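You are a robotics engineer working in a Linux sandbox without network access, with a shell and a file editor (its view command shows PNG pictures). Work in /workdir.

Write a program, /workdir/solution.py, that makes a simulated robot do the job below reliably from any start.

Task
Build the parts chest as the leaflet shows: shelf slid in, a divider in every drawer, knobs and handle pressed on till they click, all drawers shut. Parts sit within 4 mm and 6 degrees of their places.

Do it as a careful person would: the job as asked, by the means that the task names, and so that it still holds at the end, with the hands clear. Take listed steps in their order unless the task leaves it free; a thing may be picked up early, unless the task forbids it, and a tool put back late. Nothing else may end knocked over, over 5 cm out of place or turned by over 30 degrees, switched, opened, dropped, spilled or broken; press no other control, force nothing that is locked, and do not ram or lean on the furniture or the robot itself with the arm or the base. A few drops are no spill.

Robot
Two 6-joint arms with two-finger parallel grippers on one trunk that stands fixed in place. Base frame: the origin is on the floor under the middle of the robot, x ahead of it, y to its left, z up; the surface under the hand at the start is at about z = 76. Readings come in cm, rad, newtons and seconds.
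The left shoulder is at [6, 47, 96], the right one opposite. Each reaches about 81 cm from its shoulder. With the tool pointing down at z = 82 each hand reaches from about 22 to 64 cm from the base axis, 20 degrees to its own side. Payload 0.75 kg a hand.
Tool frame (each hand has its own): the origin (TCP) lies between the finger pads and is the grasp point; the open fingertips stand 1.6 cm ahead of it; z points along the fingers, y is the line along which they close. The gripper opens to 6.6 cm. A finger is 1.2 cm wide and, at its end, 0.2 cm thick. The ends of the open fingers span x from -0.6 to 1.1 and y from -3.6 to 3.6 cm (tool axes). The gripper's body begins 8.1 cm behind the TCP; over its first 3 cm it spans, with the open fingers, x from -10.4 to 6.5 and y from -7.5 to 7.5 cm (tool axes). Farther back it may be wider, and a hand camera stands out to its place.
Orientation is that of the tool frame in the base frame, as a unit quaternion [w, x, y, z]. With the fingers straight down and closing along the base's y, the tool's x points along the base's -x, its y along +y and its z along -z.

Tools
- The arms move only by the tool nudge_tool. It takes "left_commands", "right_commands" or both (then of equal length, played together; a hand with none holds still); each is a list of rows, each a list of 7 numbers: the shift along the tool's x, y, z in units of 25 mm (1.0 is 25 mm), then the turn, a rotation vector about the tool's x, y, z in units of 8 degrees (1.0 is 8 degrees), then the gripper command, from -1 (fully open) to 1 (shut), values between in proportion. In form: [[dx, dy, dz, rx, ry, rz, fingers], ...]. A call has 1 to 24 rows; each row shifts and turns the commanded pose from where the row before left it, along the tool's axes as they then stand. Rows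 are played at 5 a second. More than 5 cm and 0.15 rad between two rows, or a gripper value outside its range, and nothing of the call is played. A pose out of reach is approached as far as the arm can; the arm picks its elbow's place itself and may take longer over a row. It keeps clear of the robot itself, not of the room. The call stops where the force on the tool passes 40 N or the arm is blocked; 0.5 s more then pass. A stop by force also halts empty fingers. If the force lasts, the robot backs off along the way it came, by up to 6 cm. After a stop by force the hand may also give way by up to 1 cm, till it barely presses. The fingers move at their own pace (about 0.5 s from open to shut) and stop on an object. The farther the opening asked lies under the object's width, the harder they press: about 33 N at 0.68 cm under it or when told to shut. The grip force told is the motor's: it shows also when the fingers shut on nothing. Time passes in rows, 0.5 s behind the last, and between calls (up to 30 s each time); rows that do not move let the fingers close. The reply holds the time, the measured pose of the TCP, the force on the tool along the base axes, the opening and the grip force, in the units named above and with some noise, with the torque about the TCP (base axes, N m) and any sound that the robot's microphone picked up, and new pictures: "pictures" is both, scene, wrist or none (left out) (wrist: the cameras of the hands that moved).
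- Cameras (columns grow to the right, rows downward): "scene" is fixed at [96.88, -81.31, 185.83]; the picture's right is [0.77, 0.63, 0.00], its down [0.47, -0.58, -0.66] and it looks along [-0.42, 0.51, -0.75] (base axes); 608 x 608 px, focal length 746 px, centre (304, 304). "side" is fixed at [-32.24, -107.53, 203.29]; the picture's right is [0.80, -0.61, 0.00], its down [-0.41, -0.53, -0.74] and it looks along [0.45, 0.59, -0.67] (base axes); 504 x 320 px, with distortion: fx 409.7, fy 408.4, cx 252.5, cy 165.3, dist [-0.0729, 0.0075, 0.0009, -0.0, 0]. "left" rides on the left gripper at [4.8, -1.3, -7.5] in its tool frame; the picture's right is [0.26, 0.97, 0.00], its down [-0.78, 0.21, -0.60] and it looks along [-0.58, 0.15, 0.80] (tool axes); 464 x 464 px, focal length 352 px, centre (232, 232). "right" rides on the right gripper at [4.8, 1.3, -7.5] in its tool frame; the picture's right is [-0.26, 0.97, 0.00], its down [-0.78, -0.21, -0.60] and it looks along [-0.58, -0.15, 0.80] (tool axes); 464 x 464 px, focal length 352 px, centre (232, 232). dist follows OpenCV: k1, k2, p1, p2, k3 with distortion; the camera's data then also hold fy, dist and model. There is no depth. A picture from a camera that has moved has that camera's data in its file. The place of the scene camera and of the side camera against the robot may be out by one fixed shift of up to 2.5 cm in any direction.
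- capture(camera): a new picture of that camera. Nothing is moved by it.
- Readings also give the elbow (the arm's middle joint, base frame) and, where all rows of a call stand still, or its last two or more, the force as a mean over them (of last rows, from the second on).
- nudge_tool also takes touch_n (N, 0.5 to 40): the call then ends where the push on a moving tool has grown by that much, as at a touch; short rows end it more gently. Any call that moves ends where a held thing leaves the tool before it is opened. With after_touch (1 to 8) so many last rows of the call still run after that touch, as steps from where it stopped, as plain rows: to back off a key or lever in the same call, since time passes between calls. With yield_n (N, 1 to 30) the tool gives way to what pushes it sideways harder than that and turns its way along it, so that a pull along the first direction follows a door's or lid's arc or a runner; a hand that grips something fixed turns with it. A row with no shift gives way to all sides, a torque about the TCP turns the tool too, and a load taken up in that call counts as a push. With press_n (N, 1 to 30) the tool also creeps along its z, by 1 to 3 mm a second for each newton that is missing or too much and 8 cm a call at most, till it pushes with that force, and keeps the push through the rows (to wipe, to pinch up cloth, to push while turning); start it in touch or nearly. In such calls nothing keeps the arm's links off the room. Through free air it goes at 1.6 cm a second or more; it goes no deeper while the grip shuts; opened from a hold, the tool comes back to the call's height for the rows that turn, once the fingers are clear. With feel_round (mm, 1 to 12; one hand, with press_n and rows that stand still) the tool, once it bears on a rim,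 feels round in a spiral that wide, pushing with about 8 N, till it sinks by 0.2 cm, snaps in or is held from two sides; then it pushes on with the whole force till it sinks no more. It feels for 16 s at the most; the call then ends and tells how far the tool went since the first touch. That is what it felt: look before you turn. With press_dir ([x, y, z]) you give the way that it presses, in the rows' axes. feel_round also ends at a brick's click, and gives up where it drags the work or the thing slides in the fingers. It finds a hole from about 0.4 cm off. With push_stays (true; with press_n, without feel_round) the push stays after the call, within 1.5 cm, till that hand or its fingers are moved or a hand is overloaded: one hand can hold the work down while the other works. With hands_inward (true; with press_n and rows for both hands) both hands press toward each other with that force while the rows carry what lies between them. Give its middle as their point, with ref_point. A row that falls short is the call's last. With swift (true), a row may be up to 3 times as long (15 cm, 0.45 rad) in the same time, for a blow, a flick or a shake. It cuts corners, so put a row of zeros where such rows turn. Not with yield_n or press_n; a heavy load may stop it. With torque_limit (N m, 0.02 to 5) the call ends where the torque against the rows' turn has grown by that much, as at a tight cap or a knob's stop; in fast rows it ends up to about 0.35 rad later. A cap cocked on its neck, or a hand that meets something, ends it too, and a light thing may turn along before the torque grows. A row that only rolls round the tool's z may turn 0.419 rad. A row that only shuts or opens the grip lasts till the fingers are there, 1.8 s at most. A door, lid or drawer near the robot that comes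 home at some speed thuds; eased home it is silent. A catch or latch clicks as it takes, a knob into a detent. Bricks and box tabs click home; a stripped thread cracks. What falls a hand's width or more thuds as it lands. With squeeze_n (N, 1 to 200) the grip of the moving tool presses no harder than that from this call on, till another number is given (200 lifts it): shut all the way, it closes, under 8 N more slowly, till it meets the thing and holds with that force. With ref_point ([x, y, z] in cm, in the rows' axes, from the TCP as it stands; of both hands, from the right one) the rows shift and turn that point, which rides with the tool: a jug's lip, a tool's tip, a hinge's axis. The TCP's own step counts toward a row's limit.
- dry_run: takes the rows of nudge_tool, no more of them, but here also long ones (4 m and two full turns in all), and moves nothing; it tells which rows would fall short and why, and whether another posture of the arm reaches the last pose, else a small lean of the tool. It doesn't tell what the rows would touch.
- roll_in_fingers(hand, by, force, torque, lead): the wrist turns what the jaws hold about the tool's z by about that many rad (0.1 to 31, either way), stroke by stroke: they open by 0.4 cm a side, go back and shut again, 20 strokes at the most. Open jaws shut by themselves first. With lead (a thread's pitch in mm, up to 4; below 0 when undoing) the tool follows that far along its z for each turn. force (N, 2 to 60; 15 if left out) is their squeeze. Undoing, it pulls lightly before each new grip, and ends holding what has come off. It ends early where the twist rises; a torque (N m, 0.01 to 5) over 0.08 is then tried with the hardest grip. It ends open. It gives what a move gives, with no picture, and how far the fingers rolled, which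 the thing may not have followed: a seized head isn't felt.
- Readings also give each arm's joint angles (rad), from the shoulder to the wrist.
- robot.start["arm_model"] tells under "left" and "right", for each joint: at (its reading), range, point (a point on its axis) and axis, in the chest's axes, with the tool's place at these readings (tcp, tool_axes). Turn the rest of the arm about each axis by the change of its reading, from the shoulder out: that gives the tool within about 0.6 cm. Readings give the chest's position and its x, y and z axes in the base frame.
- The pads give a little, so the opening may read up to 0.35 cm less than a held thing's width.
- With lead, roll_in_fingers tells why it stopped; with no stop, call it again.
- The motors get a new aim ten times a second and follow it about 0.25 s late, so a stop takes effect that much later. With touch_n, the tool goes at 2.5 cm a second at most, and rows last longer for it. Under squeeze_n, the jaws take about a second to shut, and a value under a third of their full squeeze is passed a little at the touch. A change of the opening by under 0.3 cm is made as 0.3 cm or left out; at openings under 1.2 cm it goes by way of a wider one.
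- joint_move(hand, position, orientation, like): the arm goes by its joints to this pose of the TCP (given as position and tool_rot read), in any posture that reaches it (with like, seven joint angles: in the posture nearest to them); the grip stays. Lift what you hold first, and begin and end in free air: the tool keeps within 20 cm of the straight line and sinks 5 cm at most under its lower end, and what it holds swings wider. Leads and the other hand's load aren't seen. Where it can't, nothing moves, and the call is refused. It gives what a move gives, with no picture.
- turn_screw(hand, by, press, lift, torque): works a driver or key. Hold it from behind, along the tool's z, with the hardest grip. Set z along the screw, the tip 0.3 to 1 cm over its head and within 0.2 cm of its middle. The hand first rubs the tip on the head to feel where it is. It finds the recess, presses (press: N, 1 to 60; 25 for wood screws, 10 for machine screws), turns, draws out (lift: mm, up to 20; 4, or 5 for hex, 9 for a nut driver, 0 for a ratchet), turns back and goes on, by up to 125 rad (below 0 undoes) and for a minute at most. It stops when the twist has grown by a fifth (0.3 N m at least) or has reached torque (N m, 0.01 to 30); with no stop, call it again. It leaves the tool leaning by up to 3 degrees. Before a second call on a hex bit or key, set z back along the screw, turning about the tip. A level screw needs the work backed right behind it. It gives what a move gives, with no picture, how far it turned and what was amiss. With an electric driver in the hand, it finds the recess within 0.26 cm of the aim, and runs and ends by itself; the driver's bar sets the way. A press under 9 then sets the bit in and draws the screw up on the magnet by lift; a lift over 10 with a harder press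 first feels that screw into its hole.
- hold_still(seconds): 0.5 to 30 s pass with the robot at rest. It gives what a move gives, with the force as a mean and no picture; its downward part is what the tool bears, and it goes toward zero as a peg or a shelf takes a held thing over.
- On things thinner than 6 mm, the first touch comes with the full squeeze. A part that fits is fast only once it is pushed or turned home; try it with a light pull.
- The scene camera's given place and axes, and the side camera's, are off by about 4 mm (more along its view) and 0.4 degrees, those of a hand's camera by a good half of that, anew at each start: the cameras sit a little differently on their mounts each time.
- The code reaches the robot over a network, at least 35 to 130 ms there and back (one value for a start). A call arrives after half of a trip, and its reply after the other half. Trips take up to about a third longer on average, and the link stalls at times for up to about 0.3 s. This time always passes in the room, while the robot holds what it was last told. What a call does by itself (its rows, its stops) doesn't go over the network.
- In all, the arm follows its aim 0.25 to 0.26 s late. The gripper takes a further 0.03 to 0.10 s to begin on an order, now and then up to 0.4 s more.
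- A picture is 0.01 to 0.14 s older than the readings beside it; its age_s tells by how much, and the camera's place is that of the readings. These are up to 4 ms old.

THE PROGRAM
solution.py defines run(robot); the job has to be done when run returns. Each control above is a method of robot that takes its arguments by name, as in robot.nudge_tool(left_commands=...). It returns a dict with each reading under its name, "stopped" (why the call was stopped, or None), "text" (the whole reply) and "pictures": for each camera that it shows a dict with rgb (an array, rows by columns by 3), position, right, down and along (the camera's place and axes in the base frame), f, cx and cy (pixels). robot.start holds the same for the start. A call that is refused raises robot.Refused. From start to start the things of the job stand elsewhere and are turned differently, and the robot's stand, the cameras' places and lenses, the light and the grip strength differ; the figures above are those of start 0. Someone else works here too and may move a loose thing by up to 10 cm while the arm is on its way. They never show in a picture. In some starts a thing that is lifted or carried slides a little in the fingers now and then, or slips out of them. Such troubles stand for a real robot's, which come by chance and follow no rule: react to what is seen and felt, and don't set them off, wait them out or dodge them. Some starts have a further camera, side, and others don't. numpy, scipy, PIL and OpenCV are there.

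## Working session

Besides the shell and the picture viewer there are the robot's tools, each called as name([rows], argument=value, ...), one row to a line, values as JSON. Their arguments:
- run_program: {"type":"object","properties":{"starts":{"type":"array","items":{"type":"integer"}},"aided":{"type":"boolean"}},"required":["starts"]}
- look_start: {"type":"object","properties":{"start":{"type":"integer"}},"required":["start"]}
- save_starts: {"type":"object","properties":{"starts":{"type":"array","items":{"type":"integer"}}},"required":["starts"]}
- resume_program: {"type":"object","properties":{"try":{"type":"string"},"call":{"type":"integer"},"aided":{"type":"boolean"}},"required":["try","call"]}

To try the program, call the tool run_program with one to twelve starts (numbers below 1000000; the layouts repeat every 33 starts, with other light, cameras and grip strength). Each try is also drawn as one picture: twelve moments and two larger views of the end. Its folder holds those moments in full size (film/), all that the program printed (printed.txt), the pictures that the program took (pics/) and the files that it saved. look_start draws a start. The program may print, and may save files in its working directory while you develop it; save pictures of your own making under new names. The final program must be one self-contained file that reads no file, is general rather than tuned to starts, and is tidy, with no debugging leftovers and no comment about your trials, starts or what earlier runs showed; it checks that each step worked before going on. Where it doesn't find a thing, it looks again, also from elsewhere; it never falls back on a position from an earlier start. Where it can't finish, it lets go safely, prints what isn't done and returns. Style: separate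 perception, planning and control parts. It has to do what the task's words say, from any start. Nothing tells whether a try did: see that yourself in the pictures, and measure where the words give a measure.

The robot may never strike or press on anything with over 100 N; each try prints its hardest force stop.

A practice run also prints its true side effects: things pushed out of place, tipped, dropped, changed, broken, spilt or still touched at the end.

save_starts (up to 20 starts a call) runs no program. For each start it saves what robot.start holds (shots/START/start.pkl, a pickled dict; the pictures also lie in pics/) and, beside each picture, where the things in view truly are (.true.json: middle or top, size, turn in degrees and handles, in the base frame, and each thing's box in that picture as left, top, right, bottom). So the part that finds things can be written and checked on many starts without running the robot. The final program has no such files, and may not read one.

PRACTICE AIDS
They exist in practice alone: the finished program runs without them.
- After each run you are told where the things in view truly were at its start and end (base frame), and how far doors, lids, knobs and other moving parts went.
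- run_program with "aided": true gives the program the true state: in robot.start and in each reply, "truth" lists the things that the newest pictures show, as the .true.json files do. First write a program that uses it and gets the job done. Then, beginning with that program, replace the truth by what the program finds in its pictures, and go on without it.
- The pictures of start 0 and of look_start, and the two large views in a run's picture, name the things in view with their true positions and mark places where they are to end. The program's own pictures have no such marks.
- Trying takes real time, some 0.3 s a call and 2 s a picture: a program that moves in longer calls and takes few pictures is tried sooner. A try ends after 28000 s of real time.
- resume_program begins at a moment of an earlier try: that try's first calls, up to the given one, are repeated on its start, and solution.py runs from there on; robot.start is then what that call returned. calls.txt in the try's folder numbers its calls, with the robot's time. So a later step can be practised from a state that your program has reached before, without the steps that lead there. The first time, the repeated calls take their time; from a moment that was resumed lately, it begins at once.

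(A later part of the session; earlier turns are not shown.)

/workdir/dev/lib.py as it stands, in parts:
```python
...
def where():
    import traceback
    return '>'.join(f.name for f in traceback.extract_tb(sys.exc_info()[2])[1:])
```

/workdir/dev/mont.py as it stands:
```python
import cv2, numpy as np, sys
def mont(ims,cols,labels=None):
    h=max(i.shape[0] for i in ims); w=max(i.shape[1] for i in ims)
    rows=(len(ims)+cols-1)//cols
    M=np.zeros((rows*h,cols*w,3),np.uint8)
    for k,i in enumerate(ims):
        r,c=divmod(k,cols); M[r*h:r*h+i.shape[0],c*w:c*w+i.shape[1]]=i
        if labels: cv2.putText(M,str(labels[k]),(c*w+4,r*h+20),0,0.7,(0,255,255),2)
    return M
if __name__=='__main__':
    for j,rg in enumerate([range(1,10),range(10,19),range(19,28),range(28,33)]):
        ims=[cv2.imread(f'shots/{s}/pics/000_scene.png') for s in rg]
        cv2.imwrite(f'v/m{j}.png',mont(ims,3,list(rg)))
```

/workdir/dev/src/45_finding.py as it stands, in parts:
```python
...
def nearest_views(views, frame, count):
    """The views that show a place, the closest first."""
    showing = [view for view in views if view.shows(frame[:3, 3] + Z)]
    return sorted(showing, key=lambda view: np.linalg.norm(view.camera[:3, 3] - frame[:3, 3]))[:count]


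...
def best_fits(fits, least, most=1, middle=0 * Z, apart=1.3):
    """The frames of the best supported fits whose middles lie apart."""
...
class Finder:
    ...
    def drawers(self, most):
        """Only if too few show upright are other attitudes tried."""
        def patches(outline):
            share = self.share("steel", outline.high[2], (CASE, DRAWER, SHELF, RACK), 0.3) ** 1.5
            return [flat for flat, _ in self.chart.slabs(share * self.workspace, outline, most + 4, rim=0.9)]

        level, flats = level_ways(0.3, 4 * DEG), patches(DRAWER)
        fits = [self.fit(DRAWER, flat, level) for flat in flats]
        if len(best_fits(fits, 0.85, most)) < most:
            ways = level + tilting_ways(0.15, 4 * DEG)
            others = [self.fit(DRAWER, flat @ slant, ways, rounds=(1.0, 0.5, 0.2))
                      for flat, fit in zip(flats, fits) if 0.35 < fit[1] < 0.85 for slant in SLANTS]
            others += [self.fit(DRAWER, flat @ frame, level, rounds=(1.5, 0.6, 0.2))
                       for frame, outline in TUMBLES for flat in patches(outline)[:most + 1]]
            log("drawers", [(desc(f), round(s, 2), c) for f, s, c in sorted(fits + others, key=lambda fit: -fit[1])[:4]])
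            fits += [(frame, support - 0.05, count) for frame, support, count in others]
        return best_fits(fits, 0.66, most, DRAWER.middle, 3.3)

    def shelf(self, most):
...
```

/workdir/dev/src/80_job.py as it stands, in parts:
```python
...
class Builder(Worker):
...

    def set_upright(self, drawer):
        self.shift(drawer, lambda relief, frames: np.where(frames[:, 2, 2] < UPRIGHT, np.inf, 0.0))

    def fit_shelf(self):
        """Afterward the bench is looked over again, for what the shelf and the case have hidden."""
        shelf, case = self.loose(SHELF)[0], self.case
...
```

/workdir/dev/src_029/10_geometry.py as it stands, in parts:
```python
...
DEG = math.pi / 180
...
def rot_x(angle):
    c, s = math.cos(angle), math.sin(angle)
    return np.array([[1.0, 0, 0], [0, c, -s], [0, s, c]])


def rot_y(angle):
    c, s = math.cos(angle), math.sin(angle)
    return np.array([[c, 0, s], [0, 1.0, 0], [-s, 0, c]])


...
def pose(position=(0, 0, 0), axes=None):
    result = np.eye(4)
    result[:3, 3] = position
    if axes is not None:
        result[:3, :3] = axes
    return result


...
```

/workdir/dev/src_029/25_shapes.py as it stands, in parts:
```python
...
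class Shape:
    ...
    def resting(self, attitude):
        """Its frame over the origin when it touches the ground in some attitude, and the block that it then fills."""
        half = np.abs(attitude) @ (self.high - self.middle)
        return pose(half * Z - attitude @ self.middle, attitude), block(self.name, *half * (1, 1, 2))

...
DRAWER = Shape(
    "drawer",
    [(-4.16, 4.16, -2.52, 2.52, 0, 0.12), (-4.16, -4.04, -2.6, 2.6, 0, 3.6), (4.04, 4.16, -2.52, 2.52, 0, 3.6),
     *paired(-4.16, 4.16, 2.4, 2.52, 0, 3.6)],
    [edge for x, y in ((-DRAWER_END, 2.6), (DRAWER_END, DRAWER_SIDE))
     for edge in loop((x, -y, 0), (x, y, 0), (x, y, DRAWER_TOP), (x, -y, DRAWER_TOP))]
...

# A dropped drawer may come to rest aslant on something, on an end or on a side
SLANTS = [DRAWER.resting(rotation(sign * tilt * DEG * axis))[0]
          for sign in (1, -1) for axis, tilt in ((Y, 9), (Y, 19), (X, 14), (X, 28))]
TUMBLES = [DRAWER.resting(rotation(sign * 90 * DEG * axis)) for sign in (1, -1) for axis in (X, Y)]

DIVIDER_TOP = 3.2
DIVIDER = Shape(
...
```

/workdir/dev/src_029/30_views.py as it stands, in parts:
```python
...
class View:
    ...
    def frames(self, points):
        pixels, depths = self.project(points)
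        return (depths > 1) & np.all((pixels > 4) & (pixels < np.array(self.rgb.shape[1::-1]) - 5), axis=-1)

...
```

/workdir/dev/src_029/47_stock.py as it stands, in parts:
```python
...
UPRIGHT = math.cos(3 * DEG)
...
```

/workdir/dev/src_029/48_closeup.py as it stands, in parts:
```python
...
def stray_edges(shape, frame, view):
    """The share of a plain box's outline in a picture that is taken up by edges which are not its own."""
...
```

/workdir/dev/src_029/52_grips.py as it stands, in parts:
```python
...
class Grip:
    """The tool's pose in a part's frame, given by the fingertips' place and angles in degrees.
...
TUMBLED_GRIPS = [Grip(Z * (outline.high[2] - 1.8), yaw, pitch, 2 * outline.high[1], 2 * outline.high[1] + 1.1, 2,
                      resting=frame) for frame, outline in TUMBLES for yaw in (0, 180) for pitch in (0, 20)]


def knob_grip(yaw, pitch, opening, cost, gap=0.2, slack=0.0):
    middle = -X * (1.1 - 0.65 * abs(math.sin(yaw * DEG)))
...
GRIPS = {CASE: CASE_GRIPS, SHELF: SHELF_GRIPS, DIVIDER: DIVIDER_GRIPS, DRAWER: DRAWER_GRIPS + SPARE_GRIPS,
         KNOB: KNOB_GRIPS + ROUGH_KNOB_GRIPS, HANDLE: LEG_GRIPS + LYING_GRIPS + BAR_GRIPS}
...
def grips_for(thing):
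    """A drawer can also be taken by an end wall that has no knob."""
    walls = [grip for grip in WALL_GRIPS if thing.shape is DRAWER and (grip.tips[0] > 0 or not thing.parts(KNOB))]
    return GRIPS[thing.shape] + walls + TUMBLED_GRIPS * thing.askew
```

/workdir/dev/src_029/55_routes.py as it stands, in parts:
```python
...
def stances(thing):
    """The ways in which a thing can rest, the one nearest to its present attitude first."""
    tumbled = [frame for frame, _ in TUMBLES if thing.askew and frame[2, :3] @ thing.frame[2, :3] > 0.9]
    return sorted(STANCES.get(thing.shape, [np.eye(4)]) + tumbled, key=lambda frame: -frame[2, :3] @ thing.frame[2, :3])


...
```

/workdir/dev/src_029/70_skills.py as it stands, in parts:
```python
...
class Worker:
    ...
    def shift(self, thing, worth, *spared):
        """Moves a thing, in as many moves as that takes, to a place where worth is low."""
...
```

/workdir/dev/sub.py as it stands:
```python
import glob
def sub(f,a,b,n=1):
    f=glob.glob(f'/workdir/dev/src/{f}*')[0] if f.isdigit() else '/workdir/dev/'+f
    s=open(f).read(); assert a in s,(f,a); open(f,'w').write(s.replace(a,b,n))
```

```bash
cd /workdir/dev; cat src/70_skills.py
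```

```text
# ---------------------------------------------------------------------------
# Control: looking for things, taking them and putting them down
# ---------------------------------------------------------------------------

# TCP x, distance to the hand's own side, z; then yaw, pitch and lean toward the middle, in degrees
TOUR = [((36, 3, 101), (5, 0, 0)), ((44, 8, 101), (55, 5, 0)), ((50, 12, 98), (-70, -10, 22)),
        ((50, 12, 102), (35, 14, 0)), ((33, 18, 102), (10, -16, 0)), ((51, 22, 103), (25, 0, 0)),
        ((45, 30, 94), (120, -12, -25)), ((33, 33, 102), (10, -18, 0)), ((43, 42, 103), (15, 10, 0)),
        ((42, 60, 99), (85, -8, -12)), ((35, 54, 102), (0, -10, 6)), ((43, 40, 95), (-80, -5, 12))]
PARKED = ((30, 38, 104), (15, 0, 0))
MOST_SLIDE = 1.3


class Moved(Failure):
    """A thing is found to stand otherwise than the plan supposed."""


def stop_pose(hand, stop):
    (x, y, z), (yaw, pitch, lean) = stop
    sign = hand.arm.sign
    return pose((x, sign * y, z), tool_axes(-sign * yaw * DEG, pitch * DEG, -sign * lean * DEG))


class Worker:
    """The robot with what it knows of the bench."""

    def __init__(self, rig):
        self.rig, self.world = rig, World()
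        self.right, self.left = self.hands = rig.hands["right"], rig.hands["left"]

    @property
    def held(self):
        return [hand.held for hand in self.hands if hand.held]

    @property
    def free_hands(self):
        return [hand for hand in self.hands if not hand.held]

    @property
    def free_arms(self):
        return [hand.arm for hand in self.free_hands]

    def other(self, hand):
        return self.left if hand is self.right else self.right

    def relief(self, *without):
        return Relief(self.world, *self.held, *without)

    def go(self, hand, goal, opening=None, **options):
        """Moves a hand through free air, clear of the things and of the other hand, and opens it on the way."""
        rising, crossing, landing = plan_path(hand.arm, self.relief(), self.other(hand).body, hand.tool, goal,
                                              [hand.opening] + [opening] * bool(opening), hand.held, hand.hold)
        hand.refuge = None
        if rising:
            hand.follow(rising)
        if opening:
            hand.set_opening(opening)
        if landing:
            hand.follow(crossing)
            hand.steer(crossing[-1][-1], 0.3, 1, turn=2 * DEG)
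        reply = hand.follow(landing or crossing, **options)
        hand.refuge = goal
        return reply

    def park(self, hand):
        if distance(hand.tool, stop_pose(hand, PARKED)) > 5:
            self.go(hand, stop_pose(hand, PARKED))

    def travel(self, hand, goal, opening=None, **options):
        if not self.other(hand).held:
            with contextlib.suppress(NoWay):
                self.park(self.other(hand))
        return self.go(hand, goal, opening, **options)

    def travel_and_look(self, hand, goal, opening=None):
        return self.rig.views(self.travel(hand, goal, opening, rest=1, pictures="wrist"))[0]

    def tour(self):
        """Pictures of the bench from high above it, taken by the hands that are free."""
        views = []
        for hand in self.free_hands:
            hand.set_opening(FULL_OPENING)
            hand.refuge = None
        for stops in zip(TOUR, TOUR[6:] + TOUR[:6]):
            paths = {hand: [swing(hand.arm, hand.tool, stop_pose(hand, stop))]
                     for hand, stop in zip(self.hands, stops) if not hand.held}
            views += self.rig.views(self.rig.follow(paths, rest=2, pictures="wrist"))
        keep("tour", views)
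        return views

    def peeks(self, places):
        """Pictures of some places on the bench from low down, from each hand that can get them."""
        views, sights = [], np.c_[places, np.full(len(places), TABLE_Z + KNOB_RADIUS)]
        for hand in self.free_hands:
            with contextlib.suppress(NoWay):
                parked = body_balls(self.other(hand).arm, stop_pose(self.other(hand), PARKED), FULL_OPENING)
                goal = plan_watch(hand.arm, self.relief(), Solids(self.world.placed()),
                                  [self.other(hand).body if self.other(hand).held else parked], sights, [-Z])
                views.append(self.travel_and_look(hand, goal))
        keep("peek", views)
        return views

    def survey(self):
        """Takes stock of the bench; where parts are lacking it looks again from elsewhere."""
        world, views = self.world, self.tour()
        if world.edge is None:
            gap, count = calibrate({hand.side: hand.arm for hand in self.hands}, views)
            log("calibration", gap, count)
            if gap > 0.25 or count < 100:
                raise Failure("the hands' pictures of the bench do not agree")
            for hand in self.hands:
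                hand.arm.bench_colour = bench_colour([view for view in views if view.arm is hand.arm])
        take_stock(world, views, self.held)
        places = [thing.frame[None, :2, 3] for thing in world.lost] + [world.blind[::20]] * bool(len(world.blind))
        more = [view for spot in places for view in self.peeks(spot)]
        if more:
            take_stock(world, views + more, self.held)
        for hand in self.free_hands:
            self.park(hand)

    def blockers(self, view, *without):
        """What may hide things in a picture, but for the fingers of the hand that took it."""
        return ([entry for entry in self.world.placed(*without) if entry[0] in (CASE, DRAWER, SHELF, DIVIDER, KNOB)]
                + [(hand_shape(round(hand.opening, 1)), hand.tool) for hand in self.hands if hand.arm is not view.arm])

    def measure(self, thing, view):
        """The frame of a thing on the bench as one camera sees it; what is known of its place follows."""
        frame = fit_standing(thing, view, self.blockers(view, thing))
        if frame is None:
            self.world.lose(thing)
            raise Failure(f"the {thing.shape.name} is not where it was")
        thing.frame = frame if thing.askew or thing.shape is SHELF else along_bench(thing.frame, frame)
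        return frame

    def measure_hold(self, hand, view):
        """Finds the thing between the fingers anew, and tells whether it shows there.

        The case only swivels, and rights itself as it is set down.
        """
        thing = hand.held
        if thing.shape is CASE:
            return True
        frame = fit_held(thing, view.tool @ hand.hold, view, self.blockers(view, thing))
        if frame is not None:
            thing.frame, hand.hold = frame, inverse(view.tool) @ frame
        return frame is not None

    def check_hold(self, hand, view):
        """A drawer that has slid to the very fingertips has to be put down and taken again."""
        seen = self.measure_hold(hand, view)
        if hand.held.shape is DRAWER and not (seen and distance(inverse(hand.hold), hand.grip.pose) < MOST_SLIDE):
            raise Failure("the drawer has slid in the fingers")

    def close_on(self, hand, thing, grip):
        hand.grip, planned = grip, thing.frame
        over, up = clearing_height(thing, grip), planned[:3, 2] if grip in WALL_GRIPS else Z
        view = self.travel_and_look(hand, hovering(planned @ grip.approach, over + 1.7, up), grip.opening)
        for last in (False, True):
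            seen = self.measure(thing, view)
            change = difference(planned, seen)
            if np.linalg.norm(change[:3]) > 1.2 or np.linalg.norm(change[3:]) > 12 * DEG:
                hand.move(hand.refuge)
                hand.grip = None
                raise Moved(f"the {thing.shape.name} has moved")
            goal = seen @ grip.approach
            hand.steer(hovering(goal, over, up), 0.15, 3)
            view = None if last else hand.look()
        hand.steer(goal, 0.15, 3, step=1.0)
        log("at grip", dd(goal, hand.tool))
        hand.open_to(0)
        log("closed", hand.opening)
        if not hand.feels_thing():
            raise Failure(f"the fingers missed the {thing.shape.name}")
        off = difference(inverse(hand.tool) @ seen, inverse(grip.approach))
        hand.held, hand.hold = thing, nudged(inverse(grip.pose), -off * (1, 0, 1, 0, 1, 0))

    def take(self, hand, thing, grip):
        log("TAKE", thing.shape.name, hand.side, grip.tips, grip.yaw, grip.pitch, grip.lean, desc(thing.frame))
        self.close_on(hand, thing, grip)
        for part in thing.parts(SHELF) + thing.parts(DRAWER):
            part.home, part.shaken = False, (part.shaken or part.home) and not thing.parts(DRAWER)
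        before, after = (apply(frame, thing.underside)[:, 2].min() for frame in (thing.frame, hand.tool @ hand.hold))
        hand.refuge = hand.origin = hand.arm.within_reach(shifted(hand.tool, Z * (1.9 + max(0.0, before - after))))
        hand.steer(hand.origin, 0.4, 3, step=1.0, turn=2.5 * DEG)
        self.check_hold(hand, hand.look())

    def put(self, hand, frame):
        thing = hand.held
        log("PUT", thing.shape.name, desc(frame))
        above = hand.arm.within_reach(shifted(setting_down(frame[None], hand.hold, hand.grip.opening)[0], Z * 1.6))
        try:
            self.measure_hold(hand, self.travel_and_look(hand, above))
        except NoWay:
            self.world.shunned.append(frame)
            raise
        goal = setting_down(frame[None], hand.hold, hand.grip.opening)[0]
        hand.move(shifted(goal, Z * 0.4), 1.0)
        hand.bear([shifted(goal, -Z * (0.5 if thing.shape is CASE else 0.1))], 0.5)
        thing.frame = along_bench(frame, hand.tool @ hand.hold)
        hand.refuge = hand.arm.within_reach(hovering(hand.tool, clearing_height(thing, hand.grip) + 1.7))
        hand.release()
        self.measure(thing, hand.move_and_look(hand.refuge))

    def put_down(self, hand, worth=None):
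        for _ in range(5):
            spot = plan_put(hand.arm, self.world, hand.held, hand.hold, hand.grip.opening, worth)
            with contextlib.suppress(NoWay):
                return self.put(hand, spot)
        raise NoWay(f"no clear path to put down the {hand.held.shape.name}")

    def carry(self, thing, arm, grip, spot):
        self.take(self.rig.hands[arm.side], thing, grip)
        self.put(self.rig.hands[arm.side], spot)
        thing.setbacks = min(thing.setbacks, 1)

    def make_room(self, thing, plan, *spared):
        """Moves a neighbour that hinders a plan for a thing."""
        others = [other for other in self.world.things if movable(other) and other not in (thing, *spared, *self.held)]
        other, worth = plan_room(self.free_arms, self.world, thing, others, plan)
        log("MAKE ROOM for", thing.shape.name, other.shape.name)
        self.shift(other, worth, thing, *spared)

    def make_room_at(self, thing, worth):
        """Moves a neighbour for whose sake nothing can be done with a thing where it stands."""
        def plan(world):
            if worth(Relief(world, thing), thing.frame[None])[0] == np.inf:
                raise NoWay(f"no room at the {thing.shape.name}")
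        self.make_room(thing, plan)

    def open_up(self, thing, worth):
        """If nothing can be done with a thing where it stands, moves a neighbour or, failing that, the thing."""
        for _ in range(4):
            if worth(self.relief(thing), thing.frame[None])[0] < np.inf:
                return
            try:
                self.make_room_at(thing, worth)
            except NoWay:
                self.shift(thing, worth)

    def shift(self, thing, worth, *spared):
        """Moves a thing, in as many moves as that takes, to a place where worth is low."""
        def plan(world):
            return plan_move(self.free_arms, world, thing, worth)

        for _ in range(12):
            try:
                move = plan(self.world)
            except NoWay:
                if len(spared) > 1:
                    raise
                self.make_room(thing, plan, *spared)
                continue
            if move is None:
                return
            clearing = thing.shape is CASE and plan_clearing(self.free_arms, self.world, thing, move[2])
            if clearing:
                log("MAKE WAY", clearing[0].shape.name)
                self.shift(*clearing, thing)
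                continue
            with contextlib.suppress(Moved):
                self.carry(thing, *move)
        raise Failure(f"the {thing.shape.name} does not get where it is needed")

    def best_way(self, thing, ways):
        """The hand and the grip of the best of the ways (arm, grip, cost of going on) to take a thing."""
        costs = way_costs(ways, self.relief(thing), thing.frame[None])[0]
        if costs.min() == np.inf:
            raise NoWay(f"no way to take the {thing.shape.name}")
        arm, grip, _ = ways[costs.argmin()]
        return self.rig.hands[arm.side], grip

    def fetch(self, thing, ways):
        """Takes a thing in one of the ways, after moving it if need be; returns the hand."""
        if not ways:
            raise NoWay(f"no way to fit the {thing.shape.name}")
        for _ in range(3):
            self.shift(thing, functools.partial(readiness, ways))
            hand, grip = self.best_way(thing, ways)
            with contextlib.suppress(Moved):
                self.take(hand, thing, grip)
                return hand
        raise Failure(f"the {thing.shape.name} keeps moving")

    def press(self, hands, way, point, forces, twist=0.0):
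        """Pushes harder and harder until it clicks, and tells if it did. A second hand backs the work.

        If that does not do it, a twist under the load may free a pin that binds.
        """
        clicks = self.rig.clicks

        def push(force):
            reply = self.rig.play({hand: hand.rows_to_push(sign * force * way, point)
                                   for hand, sign in zip(hands, (1, -1))})
            log("PUSH", force, hands[0].tool[:3, 3], reply.get(hands[0].side + "_wrist_force"), extras(reply))
            return reply["stopped"]

        for force in forces:
            if push(force) or self.rig.clicks > clicks:
                break
        else:
            if twist:
                self.rig.play({hand: hand.rows_to_twist(twist * way, point) if hand is hands[0] else []
                               for hand in hands})
                log("PUSH twist", self.rig.clicks > clicks)
        push(0)
        return self.rig.clicks > clicks

    def back_out(self, hand):
        """Brings a hand into free air after a failure; if it has no thing any more, that is lost."""
        if hand.grip:
            hand.arm.setbacks[hand.grip] += 1
            if hand.held and not hand.feels_thing():
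                hand.held.frame = hand.tool @ hand.hold
                self.world.lose(hand.held)
            if hand.held not in self.world.things:
                hand.release()
        hand.push = np.zeros(6)
        with contextlib.suppress(Failure):
            hand.move(hand.arm.within_reach(shifted(hand.tool, 2 * Z)) if hand.refuge is None else hand.refuge)

    def regroup(self):
        """Frees the hands and looks the bench over. A divider would not stand, so it stays in the hand."""
        for hand in self.hands:
            self.back_out(hand)
        for hand in self.hands:
            if hand.held and hand.held.shape is DIVIDER:
                self.travel(hand, hand.arm.within_reach(shifted(hand.origin, 2.5 * Z)))
            elif hand.held:
                self.put_down(hand)
        for hand in self.free_hands:
            self.withdraw(hand)
        self.survey()

    def withdraw(self, hand):
        """Parks a hand, by way of a place straight above if no path is found."""
        try:
            self.park(hand)
        except NoWay:
            hand.move(hand.arm.within_reach(shifted(hand.tool, 6 * Z)))
            self.park(hand)

    def let_go(self):
        """Puts down whatever the hands hold and takes them out of the way."""
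        for hand in self.hands:
            with contextlib.suppress(*MISHAPS):
                self.back_out(hand)
                if hand.held:
                    self.put_down(hand)
            with contextlib.suppress(*MISHAPS):
                if hand.held:
                    lowering = straight(hand.tool, shifted(hand.tool, -12 * Z), 0.5)
                    self.rig.play({hand: hand.rows_along([lowering])}, touch_n=6)
                    hand.release()
                self.withdraw(hand)
```

```bash
cd /workdir/dev; grep -rn "stray_edges" --include=*.py . | head; cat src/48_closeup.py; cat src/56_paths.py
```

```text
./src/48_closeup.py:28:def stray_edges(shape, frame, view):
./src/48_closeup.py:48:        fits = [(fitted, support - max(0.0, stray_edges(thing.look, fitted, view) - 0.1), count)
./src_028/48_closeup.py:28:def stray_edges(shape, frame, view):
./src_028/48_closeup.py:47:        fits = [(fitted, support - max(0.0, stray_edges(thing.look, fitted, view) - 0.1), count) for fitted, support, count in fits]
./src_029/48_closeup.py:28:def stray_edges(shape, frame, view):
./src_029/48_closeup.py:48:        fits = [(fitted, support - max(0.0, stray_edges(thing.look, fitted, view) - 0.1), count)
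./t_ud2.py:9:    S=[np.median([stray_edges(DRAWER,F,v) for v in nearest_views(W,F@pose(DRAWER.middle),4)]) for F in Fs]
./src_pre_tidy/48_closeup.py:28:def stray_edges(shape, frame, view):
./src_pre_tidy/48_closeup.py:47:        fits = [(fitted, support - max(0.0, stray_edges(thing.look, fitted, view) - 0.1), count) for fitted, support, count in fits]
./t_ud.py:9:        vs=nearest_views(W,F,4); print(desc(F),[round(stray_edges(DRAWER,F,v),3) for v in vs])
# ---------------------------------------------------------------------------
# Perception: measuring one thing in a picture from close by
# ---------------------------------------------------------------------------


def fit_standing(thing, view, others):
    """The frame of a thing that stands on the bench, or None if it is not near its known place."""
    tilts = tilting_ways(0.15, 1.5 * DEG) if thing.askew or thing.shape is SHELF else tilting_ways(0.08, 0.2 * DEG)
    ways = level_ways(0.3, (6 if thing.shape is KNOB else 3) * DEG) + tilts
    frame, support, count = fit_widely(thing.look, thing.frame, [view], ways, others)
    if thing.shape is KNOB and support < 0.9:
        frame, support, count = refit_knob((frame, support, count), thing.frame, [view], ways, others)
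    log("measure", thing.shape.name, desc(frame), dd(thing.frame, frame), round(support, 2), count)
    shot("m", view, thing.placed(frame))
    return frame if support > (0.45 if distance(frame, thing.frame) < 0.4 else 0.62) else None


def slid_frames(thing, frame, tool):
    """Where a thing may be that has slid far between the pads, or has also swivelled under its weight."""
    axis, pads = tool[:3, 1], apply(tool, Z * 0.8)
    down = unit(axis[2] * axis - Z)
    aside = [shifted(frame, side * 0.8 * cross(down, axis) + drop * down) for side in (-1, 1) for drop in (0, 0.9)]
    lower = [shifted(frame, drop * down) for drop in (0.7, 1.3, 1.9, 2.5)]
    droop = np.sign(cross(apply(frame, thing.shape.middle) - pads, -Z) @ axis) * 16 * DEG
    return aside + lower + [pose(pads, rotation(droop * axis)) @ shifted(low, -pads) for low in lower]


def stray_edges(shape, frame, view):
    """The share of a plain box's outline in a picture that is taken up by edges which are not its own."""
    corners = view.project(apply(frame, list(itertools.product(*zip(shape.low, shape.high)))))[0]
    outline = cv2.convexHull(np.clip(corners, -9000, 9000).astype(np.int32))
    inside = cv2.fillConvexPoly(np.zeros_like(view.clear), outline, 1)
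    points, spans = seen_pieces(shape, frame, view, Solids([(shape, frame)]))
    pieces = view.project(np.stack([points - spans / 2, points + spans / 2], 1))[0]
    cv2.polylines(inside, pieces.astype(np.int32), False, 0, 9)
    contrast = np.hypot(*np.gradient(view.tones[..., 0]))[inside & view.clear > 0]
    return float(ramp(contrast, 0.02, 0.05).sum() / (len(contrast) + 1))


def fit_held(thing, frame, view, others):
    """The frame of the thing between the fingers, which may have slid from a frame; None if it does not show."""
    ways = held_ways(thing.shape, view.tool, frame, 0.2, 3 * DEG)
    fits = [fit_widely(thing.look, frame, [view], ways, others)]
    if fits[0][1] < (0.88 if thing.shape is DRAWER else 0.68) and thing.shape is not HANDLE:
        far = [fit_edges(thing.look, start, [view], ways, others) for start in slid_frames(thing, frame, view.tool)]
        fits += [fit for fit in far if fit[1] > 0.68 and apply(fit[0], thing.underside)[:, 2].min() > TABLE_Z - 0.6]
    if thing.shape is DRAWER:
        fits = [(fitted, support - max(0.0, stray_edges(thing.look, fitted, view) - 0.1), count)
                for fitted, support, count in fits]
    fitted, support, count = max(fits, key=lambda fit: fit[1] - 4 / (fit[2] + 1) + 0.05 * (fit is fits[0]))
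    log("hold", thing.shape.name, dd(frame, fitted), round(support, 2), count, len(fits))
    shot("h", view, thing.placed(fitted))
    return fitted if support > 0.55 else None


def fit_seated(part, target, frame, way, view):
    """How far a part is short of its seat on a target at some frame, or None if it does not show there."""
    others = [(target.shape, frame)] + [entry for other in target.fitted if other is not part
                                        for entry in other.placed(frame @ other.frame) if entry[0].opaque]
    ways = [np.r_[frame[:3, :3] @ axis * (0.3 if axis @ way else 0.07), 0, 0, 0] for axis in np.eye(3)]
    ways.append(np.r_[0, 0, 0, Z * 0.7 * DEG])
    fitted, support, count = fit_widely(part.look, frame @ part.frame, [view], ways, others)
    log("seated", part.shape.name, dd(frame @ part.seat, fitted), round(support, 2), count, true_offset(None, part.shape, target, part.seat))
    shot("home", view, part.placed(fitted))
    shows = support > (0.78 if part.shape is HANDLE else 0.55) and count >= 8
    return float((part.seat - inverse(frame) @ fitted)[:3, 3] @ way) if shows else None
# ---------------------------------------------------------------------------
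# Planning: the hands' paths. A path is three lists of legs of tool poses: rising, crossing and landing.
# ---------------------------------------------------------------------------

HAND_MARGINS, LOAD_MARGINS = (1.4, 0.6), (2.0, 1.4, 0.6)
CARRY_HEIGHTS = np.array([2.0, 3.2, 4.4, 5.5, 7.0, 9.0, 11.0, 13.0, 16.0, 20.0])
# The margins that a level carry may keep from things, each with its cost in centimetres of height
CARRY_MARGINS = {1.8: 0.0, 1.1: 2.2, 0.6: 6.0}
# The things that are carried level, and by how much each may come to hang lower
DROOPS = {CASE: 2.4, SHELF: 0.9, DRAWER: 0.9}


def straight(start, end, step=3.5):
    whole = difference(start, end)
    count = int(max(np.linalg.norm(whole[:3]) / step, np.linalg.norm(whole[3:]) / 0.13)) + 1
    return np.array([nudged(start, whole * (index + 1) / count) for index in range(count)])


def sweeps(arm, start, end):
    """Ways between two poses that turn about the vertical, the short and the long way round."""
    turn = end[:3, :3] @ start[:3, :3].T
    short = flat_state(pose(axes=turn))[2]
    tilt = rotation_vector(rot_z(-short) @ turn)
    for angle in (short, short - math.copysign(2 * math.pi, short)):
        count = int(max(distance(start, end) / 3.5, (abs(angle) + np.linalg.norm(tilt)) / 0.13)) + 1
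        tools = [pose(start[:3, 3] + share * (end - start)[:3, 3],
                      rot_z(share * angle) @ rotation(share * tilt) @ start[:3, :3])
                 for share in np.arange(1, count) / count]
        yield np.array([arm.within_reach(tool, 59.8) for tool in tools] + [end])


def swing(arm, start, end):
    """The way between two poses on which all joints turn evenly."""
    first, last = arm.solve(start), arm.solve(end)
    if np.isnan([first, last]).any():
        return end[None]
    count = int(np.sum(np.abs(last - first) * (14, 14, 10, 5, 7, 5))) + 1
    return np.array([arm.forward(first + (last - first) * (index + 1) / count) for index in range(count)])


def halved(start, tools):
    """The poses of a way from a start together with those halfway between them."""
    return np.vstack([tools, (np.vstack([start[None], tools[:-1]]) + tools) / 2])


def body_balls(arm, tool, opening):
    """Centres and radii of balls that cover a hand and, if its arm is given, the forearm."""
    fingers = finger_points(round(opening, 1))
    centres = [apply(tool, BALLS), apply(tool, fingers)]
    radii = [np.full(len(BALLS), BALL_RADIUS), np.zeros(len(fingers))]
    if arm is not None:
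        elbow, wrist = arm.chain(arm.solve(tool))[2][2:4]
        centres.append(np.linspace(wrist, elbow, 8))
        radii.append(np.full(8, 4.5))
    return np.vstack(centres), np.concatenate(radii)


def gap_between(first, second):
    (centres_a, radii_a), (centres_b, radii_b) = first, second
    return float(np.nanmin(np.linalg.norm(centres_a[:, None] - centres_b, axis=2) - radii_a[:, None] - radii_b))


def open_paths(arm, relief, start, goal, openings, thing, hold):
    """Paths that rise, cross straight over the things between and land; the roomy and short ones come first."""
    load = thing and apply(hold, thing.underside)
    log("OPEN PATH", thing.shape.name) if thing and thing.shape in (CASE, SHELF, DRAWER) else None
    brink = min(relief.edge + 3, start[0, 3], goal[0, 3]) - 1 if thing else 0

    def clear(tools, margin, widths=openings):
        free = np.all([relief.clears_hand(tools, width, margin, margin) for width in widths], axis=0)
        if thing:
            free &= relief.clears(tools, load, margin, min(margin, 0.3 + margin / 3))
            free &= tools[:, 0, 3] > brink * (margin > 1)
        return free

    def stops(end, margin, width):
        """The end and the poses above it that are in free air and in a clear line with it."""
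        inward, middle = (unit((aim - end[:3, 3]) * (1, 1, 0)) for aim in (arm.shoulder, 30 * X))
        poses = [arm.within_reach(shifted(end, Z * rise + back)) for rise in (1.5, 3, 5, 8, 12, 17, 24)
                 for back in (0, 5 * inward, 13 * inward, 7 * middle)]
        lines = [straight(end, stop, 1.0) for stop in itertools.compress(poses, clear(np.array(poses), margin))]
        return ([end] * bool(clear(end[None], margin)[0])
                + [line[-1] for line in lines if arm.glides(line) and clear(line[1:], 0.0, [width]).all()])

    def length(pair):
        corners = (start, *pair, goal)
        aslant = sum(np.linalg.norm((stop - end)[:2, 3]) for stop, end in zip(pair, (start, goal)))
        return aslant + sum(1.5 * math.sqrt(gone) + gone for gone in map(distance, corners, corners[1:]))

    for margin in LOAD_MARGINS if thing else HAND_MARGINS:
        pairs = itertools.product(stops(start, margin, openings[0]), stops(goal, margin, openings[-1]))
        for up, over in sorted(pairs, key=length):
            swings = [] if thing and thing.shape is DRAWER else [swing(arm, up, over)]
            for middle in itertools.chain(sweeps(arm, up, over), swings):
                if clear(halved(up, middle), margin).all() and arm.glides(np.vstack([up[None], middle])):
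                    yield ([straight(start, up)] * (up is not start), [middle],
                           [straight(over, goal)] * (over is not goal))


def lattice_route(joints, tight, source, target):
    """The best chain of cells through a lattice of joint angles that are NaN where it is barred; or None."""
    cells = np.arange(joints[..., 0].size).reshape(joints.shape[:3])
    links = []
    for step in list(itertools.product((-1, 0, 1), repeat=3))[:13]:
        near = np.abs(joints - np.roll(joints, step, (0, 1, 2))).max(-1) < 0.5
        lengths = np.where(tight | np.roll(tight, step, (0, 1, 2)), 1 + np.dot(step, step), np.linalg.norm(step))
        links.append((lengths[near], cells[near], np.roll(cells, step, (0, 1, 2))[near]))
    lengths, firsts, seconds = map(np.concatenate, zip(*links))
    graph = sparse.csr_matrix((lengths, (firsts, seconds)), (cells.size, cells.size))
    onward = csgraph.dijkstra(graph, directed=False, indices=cells[target], return_predecessors=True)[1]
    chain = [cells[source]]
    while onward[chain[-1]] >= 0:
        chain.append(onward[chain[-1]])
    return chain if chain[-1] == cells[target] else None


class Carry:
    """Paths on which a thing is held level and as low as can be, going round things rather than over them.

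    A state is the thing's x, y and yaw.
    """

    def __init__(self, arm, relief, opening, thing, hold):
        self.arm, self.relief, self.opening, self.thing, self.grasp = arm, relief, opening, thing, inverse(hold)

    def needed(self, states, margin):
        """The height that keeps a margin from the things in each state."""
        frames, droop = flat_poses(states.reshape(-1, 3)), DROOPS[self.thing.shape]
        heights = np.maximum(self.relief.rise(frames, self.thing.underside, margin, floor=0.8, droop=droop),
                             self.relief.hand_rise(frames @ self.grasp, self.opening, margin, 0.6))
        return heights.reshape(states.shape[:-1])

    def raised(self, states, height):
        """The tool's poses at a height, or as high as the arm gets, and their heights."""
        tools = flat_poses(states) @ self.grasp
        heights = np.minimum(height, self.arm.headroom(tools))
        return shifted(tools, heights[..., None] * Z), heights

    def lattice(self, first, last):
        """A lattice of states, well on the bench, and the cells in it that stand for two states."""
        brink = self.relief.edge + self.thing.shape.high[:2].min() + 1.5
        low, high = np.minimum(first, last) - (2, 16, 0), np.maximum(first, last) + (2, 16, 0)
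        axes = (np.arange(min(brink - 2, low[0]), max(68, high[0] + 2), 2.0), np.arange(low[1], high[1], 2.0),
                np.arange(-180, 180, 15) * DEG)
        states = np.stack(np.meshgrid(*axes, indexing="ij"), -1)
        ends = [tuple(np.abs(axis - value).argmin() for axis, value in zip(axes, end)) for end in (first, last)]
        states[ends[0]], states[ends[1]] = first, last
        near_ends = np.min([np.linalg.norm(states[..., :2] - end[:2], axis=-1) for end in (first, last)], axis=0) < 4.5
        allowed = (states[..., 0] > brink - 0.1) | near_ends
        allowed[0] = allowed[:, 0] = False
        return states, allowed, *ends

    def profile(self, route, margin, ends):
        """Heights along a route that only rise and then only fall, from and to at least those of its ends."""
        needs = np.pad(self.needed(route, margin), 1)
        needs = np.max([needs[:-2], needs[1:-1], needs[2:]], axis=0)
        levels = CARRY_HEIGHTS[np.searchsorted(CARRY_HEIGHTS[:-1], needs)]
        levels[[0, -1]] = np.maximum(levels[[0, -1]], ends)
        return np.minimum(np.maximum.accumulate(levels), np.maximum.accumulate(levels[::-1])[::-1])

    def legs(self, route, margin):
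        """A route of states and heights in as few straight legs as stay clear, or None if it cuts a corner."""
        legs = []
        while len(route) > 1:
            for skip, room in [(skip, margin) for skip in range(len(route) - 1, 0, -1)] + [(1, margin * 0.6)]:
                change = route[skip] - route[0]
                count = int(max(np.linalg.norm(change[[0, 1, 3]]) / 3.2, abs(change[2]) / 0.13)) + 1
                line = np.linspace(route[0], route[skip], 2 * count + 1)
                tools, heights = self.raised(line[:, :3], line[:, 3])
                if np.all(self.needed(line[:, :3], room) <= heights) and self.arm.glides(tools[::2]):
                    break
            else:
                return None
            legs.append(tools[2::2])
            route = route[skip:]
        return legs

    def paths(self, start, goal):
        frames = [tool @ inverse(self.grasp) for tool in (start, goal)]
        ends = np.array([flat_state(frame) for frame in frames])
        states, allowed, source, target = self.lattice(*ends)
        needs = functools.lru_cache(lambda margin: self.needed(states, margin))
        weight = 4 if self.thing.shape is CASE else 1
        for margin, height in sorted(itertools.product(CARRY_MARGINS, CARRY_HEIGHTS),
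                                     key=lambda pair: CARRY_MARGINS[pair[0]] + weight * pair[1]):
            if np.any(self.needed(ends, margin) > self.raised(ends, height)[1]):
                continue
            tools, heights = self.raised(states, height)
            joints = self.arm.solve(tools)
            strained = (self.arm.room(joints) < 0.03) | (joints[..., 4] < 0.12)
            joints[~allowed | (needs(margin) > heights) | strained] = np.nan
            chain = lattice_route(joints, needs(max(CARRY_MARGINS)) > heights, source, target)
            if chain:
                route = np.vstack([ends[0], states.reshape(-1, 3)[chain[1:-1]], ends[1]])
                route[:, 2] = np.unwrap(route[:, 2])
                levels = self.profile(route, margin, [frame[2, 3] - TABLE_Z for frame in frames])
                up, over = self.raised(ends, levels[[0, -1]])[0]
                path = [straight(start, up)], self.legs(np.c_[route, levels], margin), [straight(over, goal)]
                if path[1] and self.arm.glides(np.vstack(sum(path, []))):
                    yield path


def plan_path(arm, relief, other, start, goal, openings, thing=None, hold=None):
    """A path from start to goal that keeps off the balls of the other arm.

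    The fingers go from the first opening to the second on the crossing. hold is the frame of the thing in the hand.
    """
    def gap(tools):
        return min(gap_between(body_balls(arm, tool, max(openings)), other) for tool in tools)

    paths = open_paths(arm, relief, start, goal, openings, thing, hold)
    if thing and thing.shape in DROOPS and min((tool @ hold)[2, 2] for tool in (start, goal)) > 0.8:
        paths = itertools.chain(Carry(arm, relief, openings[0], thing, hold).paths(start, goal), paths)
    least_gap = min(3.0, gap([start, goal]) - 0.5)
    for path in paths:
        if gap(np.vstack(sum(path, []))) > least_gap:
            return path
    raise NoWay(f"no clear path for the {arm.side} hand")
```

```bash
cd /workdir/dev; cat t_ud2.py; cat > ed.py <<'EOF'
from sub import sub
sub('25', '''# A dropped drawer may come to rest aslant on something, on an end or on a side
''', '''# A dropped drawer may come to rest aslant on something, on an end, on a side or upside down
''')
sub('25', '''for sign in (1, -1) for axis in (X, Y)]
''', '''for sign in (1, -1) for axis in (X, Y)]
ON_ITS_BACK, UPSIDE_DOWN = (DRAWER.resting(attitude)[0] for attitude in (rot_y(90 * DEG), rot_x(180 * DEG)))
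''')
sub('45', '''        return best_fits(fits, 0.66, most, DRAWER.middle, 3.3)
''', '''        return [self.way_up(frame) for frame in best_fits(fits, 0.66, most, DRAWER.middle, 3.3)]

    def way_up(self, drawer):
        """The frame of a level drawer, turned over if nothing but a plain bottom shows within its outline."""
        views = nearest_views(self.views, drawer @ pose(DRAWER.middle), 4)
        plain = np.median([stray_edges(DRAWER, drawer, view) for view in views]) < 0.05
        return drawer @ UPSIDE_DOWN if plain and drawer[2, 2] > UPRIGHT else drawer
''')
sub('47', '''    @property
    def radius(self):''', '''    @property
    def overturned(self):
        return self.askew and bool(self.frame[2, 2] < -0.7)

    @property
    def radius(self):''')
sub('52', '''for frame, outline in TUMBLES for yaw in (0, 180) for pitch in (0, 20)]
''', '''for frame, outline in TUMBLES for yaw in (0, 180) for pitch in (0, 20)]
OVERTURNED_GRIPS = [Grip((x * math.cos(yaw * DEG), 0, 1.8), yaw, pitch, 5.1, 6.2, 2, resting=UPSIDE_DOWN)
                    for yaw in (0, 180) for x, pitch in ((0, 0), (0.5, 20), (-2.6, 42), (-2.6, 50))]
''')
sub('52', '''    return GRIPS[thing.shape] + walls + TUMBLED_GRIPS * thing.askew
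''', '''    return OVERTURNED_GRIPS if thing.overturned else GRIPS[thing.shape] + walls + TUMBLED_GRIPS * thing.askew
''')
sub('55', '''    """The ways in which a thing can rest, the one nearest to its present attitude first."""
''', '''    """The ways in which a thing can rest, the one nearest to its present attitude first."""
    if thing.overturned:
        return [UPSIDE_DOWN, ON_ITS_BACK]
''')
sub('80', '''    def set_upright(self, drawer):
        self.shift(drawer, lambda relief, frames: np.where(frames[:, 2, 2] < UPRIGHT, np.inf, 0.0))
''', '''    def set_upright(self, drawer):
        """One that lies upside down is first stood on its back."""
        for least in (-0.7, UPRIGHT):
            self.shift(drawer, lambda relief, frames: np.where(frames[:, 2, 2] < least, np.inf, 0.0))
''')
EOF
python3 ed.py; cat sim.py | head -150; grep -n "def load_run" -A25 lib.py
```

```text
from lib import *
import re
num=lambda s:[float(x) for x in re.findall(r'-?\d+\.?\d*(?:e-?\d+)?',s)]
out=[]
for d in sorted(sum([glob.glob(f'/workdir/runs/{r}_start*') for r in sys.argv[1:]],[])):
    D,arms,V=load_run(d); c0=min(v.call for v in V['tour']); W=[v for v in V['tour'] if v.call==c0]
    L=[l for l in open(d+'/log.txt') if l.startswith(f'[{c0}]')]
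    Fs=[num(l.split('drawer')[1]) for l in L if 'found drawer' in l]; Fs=[flat_pose(f[0],f[1],f[3]*DEG) for f in Fs]
    S=[np.median([stray_edges(DRAWER,F,v) for v in nearest_views(W,F@pose(DRAWER.middle),4)]) for F in Fs]
    w=World(); f=Finder(W,w); w.edge=f.bench_edge(); lf=f.leaflet(1); old=[num(l.split('leaflet')[1]) for l in L if 'found leaflet' in l][0]
    e=np.linalg.norm(lf[0][:2,3]-old[:2])
    print(d[-3:],'%.2f-%.2f'%(min(S),max(S)),'' if e<.3 else f'LEAF {desc(lf[0]).round(1)}',end='; ',flush=True)
"""ideal kinematic run of the job's planning on cached worlds: sim.py RANGE [picname]"""
from t_plan import *
import traceback
LOG=[]; RNG=np.random.default_rng(int(os.environ.get("SEED",0)))
G=lib.__dict__
G.update(log=lambda *a:LOG.append(' '.join(map(str,a))),print=lambda *a:None)
class FakeRobot:
    def __init__(s,n): s.start=start_of(n)
class FakeRig(Rig):
    calls=0
    def play(s,rows,pictures='none',**o):
        s.calls+=1
        for h in rows:
            h.motors=h.aim-h.push-h.lead; h.opening=max((1-h.fingers)/2*6.6,h.grip.width if h.grip and h.fingers>.9 else 0)
            if h.push.any() and abs(h.push*STIFFNESS).max()>600: s.clicks+=1
        return dict(stopped=None,pictures={},text='')
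    def views(s,r): return [None]
    def look(s,*h): return [None]
class Fake(Builder):
    def survey(s):
        for h in s.free_hands: h.move(stop_pose(h,PARKED)); h.refuge=None
        if len(s.world.blind) and s.world.all(CASE)[0].parts(SHELF):
            k=Thing(KNOB); k.frame=pose((*s.world.blind.mean(0),76.8)); s.world.things.append(k); s.world.blind=np.zeros((0,2))
    def measure(s,t,v):
        t.frame=nudged(t.frame,RNG.normal(size=6)*(.12,.12,0,0,0,.008)); return t.frame
    def measure_hold(s,hand,view):
        if hand.held.shape is CASE: return True
        hand.hold=shifted(hand.hold,RNG.normal(size=3)*(.15,0,.1)); hand.held.frame=hand.tool@hand.hold; return True
    def blockers(s,*a): return []
def sight(s,spread):
    s.follow_target(); s.part.frame=s.hand.tool@s.hand.hold; return []
Docking.sight=sight
G['fit_seated']=lambda part,*a:distance(part.frame,part.seat)-.01
_pp=plan_path
def pp(arm,relief,other,start,goal,openings,thing=None,hold=None):
    opening=max(openings); load=thing and apply(hold,thing.underside)
    try:
        r=_pp(arm,relief,other,start,goal,openings,thing,hold)
        if thing and thing.shape is CASE:
            T=np.vstack(sum(r,[])); P=apply_each(T,load); over=relief.under(P,0.2).max()
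            U=relief.under(P,0.2); gapm=np.where(U>0,P[...,2]-76-U,99); ii=np.unravel_index(gapm.argmin(),gapm.shape); LOG.append(f'LIFT {P[...,2].min(1).max()-76:.1f} over {over:.1f} n{len(T)} mingap {gapm.min():.1f} at {ii} {P[ii].round(1)} legs {[len(x) for x in r]}'); over=over*(gapm.min()<2.5); CUR.append(f'{P[...,2].min(1).max()-76:.0f}'+('!' if over else ''))
        if thing and thing.shape in (DRAWER,SHELF,KNOB,HANDLE,DIVIDER):
            T=np.vstack(sum(r,[])); P=apply_each(T,load); h=P[...,2].min(1)-76; c=(T@hold)[:,0,3]-EDGE[0]
            ends=max(apply(F,load)[:,2].min()-76 for F in (start,goal))
            CARRY.append((thing.shape.name,h.max(),ends,c.min(),len(T))); LOG.append(f'CARRY {thing.shape.name} {h.max():.1f} ends {ends:.1f} edge {c.min():.1f} n{len(T)} {start[:3,3].round(0)} {goal[:3,3].round(0)}')
        return r
    except NoWay:
        def info(T):
            c=[m for m in (1.4,.6,0,-.5) if relief.clears_hand(T[None],opening,max(m,0),m)[0] and (load is None or relief.clears(T[None],load,max(m,0),floor=min(m,.8))[0])]
            return f'p{T[:3,3].round(0)} z{T[:3,2].round(1)} q{arm.solve(T).round(1)} clear{c[:1]} gap{gap_between(body_balls(arm,T,opening),other):.0f}'
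        LOG.append(f'NOPATH {arm.side} load{load is not None} o{opening:.1f}\nNOPATH  '+info(start)+'\nNOPATH  '+info(goal))
        raise
G['plan_path']=pp; CUR=[0]; CARRY=[]; EDGE=[0]
def run(d):
    LOG.clear(); CUR.clear(); n=int(d.split('start')[-1]); w,arms=world_of(d)
    rig=FakeRig(FakeRobot(n)); CARRY.clear(); EDGE[0]=w.edge
    for k,h in rig.hands.items(): h.arm.set_calibration(arms[k].calibration)
    b=Fake(rig); b.world=b.stations.world=w; t=time.process_time()
    try: b.build(); res=f'left {len(b.undone())}' if b.undone() else 'ok'
    except Exception as e: res=f'{type(e).__name__} {e} @'+where(); LOG.append(traceback.format_exc())
    takes=[l.split()[1] for l in LOG if l.startswith('TAKE')]
    F=collections.Counter(l[8:] for l in LOG if l.startswith('FAILURE'))
    sys.stdout.write(f"{n} {' '.join(k[:3]+str(takes.count(k)) for k in dict.fromkeys(takes))} {time.process_time()-t:.0f}s {rig.calls} {res} room{sum(l.startswith('MAKE R') for l in LOG)} way{sum(l.startswith('MAKE W') for l in LOG)} lifts {','.join(CUR)} H{[int(sum(a<c[1]<=b for c in CARRY if c[0]=='drawer')) for a,b in ((0,4),(4,6),(6,8),(8,11),(11,99))]} E{[int(sum(c[3]<e for c in CARRY)) for e in (0,2)]} {'{nowatch}' if sum(l.startswith('WATCH') for l in LOG)<8 else ''} {dict(F) or ''}\n"); sys.stdout.flush()
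    open(f'/workdir/v/sim{n}.txt','w').write('\n'.join(LOG)); pickle.dump([(s.name,F) for s,F in w.placed()],open(f'/workdir/v/simw{n}.pkl','wb'))
    return w
if __name__=='__main__':
    ns=list(eval('np.r_['+sys.argv[1]+']')); ws=[run(d) for d in dirs(ns)]
    cv2.imwrite(f'../v/{sys.argv[2] if len(sys.argv)>2 else "a"}.png',mont([rimg(w) for w in ws],4,ns))
20:def load_run(d):
21-    D=pickle.load(open(d+'/dump.pkl','rb')); s=int(d.rstrip('/').split('start')[-1])
22-    arms={k:Arm(k,start_of(s)) for k in SIDES}
23-    for k in arms: arms[k].set_calibration(D['cal'][k])
24-    V={}
25-    for tag,L in D['saved'].items():
26-        V[tag]=[]
27-        for e in L:
28-            if 'at' in e:
29-                V[tag].append(Lazy(d,e,arms)); continue
30-            rgb=cv2.imdecode(e['png'],1); pic=dict(rgb=rgb,f=e['f'],cx=rgb.shape[1]/2,cy=rgb.shape[0]/2)
31-            if e['side']: v=View(pic,arms[e['side']],e['motors'],e['opening'])
32-            else:
33-                C=e['camera']; v=View(dict(pic,right=C[:3,0],down=C[:3,1],along=C[:3,2],position=C[:3,3]))
34-            v.call=e['call']; V[tag].append(v)
35-    for k,a in arms.items():
36-        if 'white' in D: a.bench_colour=D['white'][k]
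37-        elif 'tour' in V: a.bench_colour=bench_colour([v for v in V['tour'] if v.arm is a])
38-    return D,arms,V
39-def bgr(v,scale=1,gamma=1):
40-    im=(255*(v.rgb[...,::-1]/255.)**gamma).astype(np.uint8)
41-    return cv2.resize(im,None,fx=scale,fy=scale,interpolation=cv2.INTER_CUBIC) if scale!=1 else im.copy()
42-def flip(im): return cv2.rotate(im,cv2.ROTATE_180)
43-def rect(v,o,u,w,ur,wr,ppc=60,gamma=1,grid=True,gain=1):
44-    """picture of the plane o+a*u+b*w; a to the right, b upward"""
45-    o,u,w=map(lambda a:np.array(a,float),(o,u,w))
```

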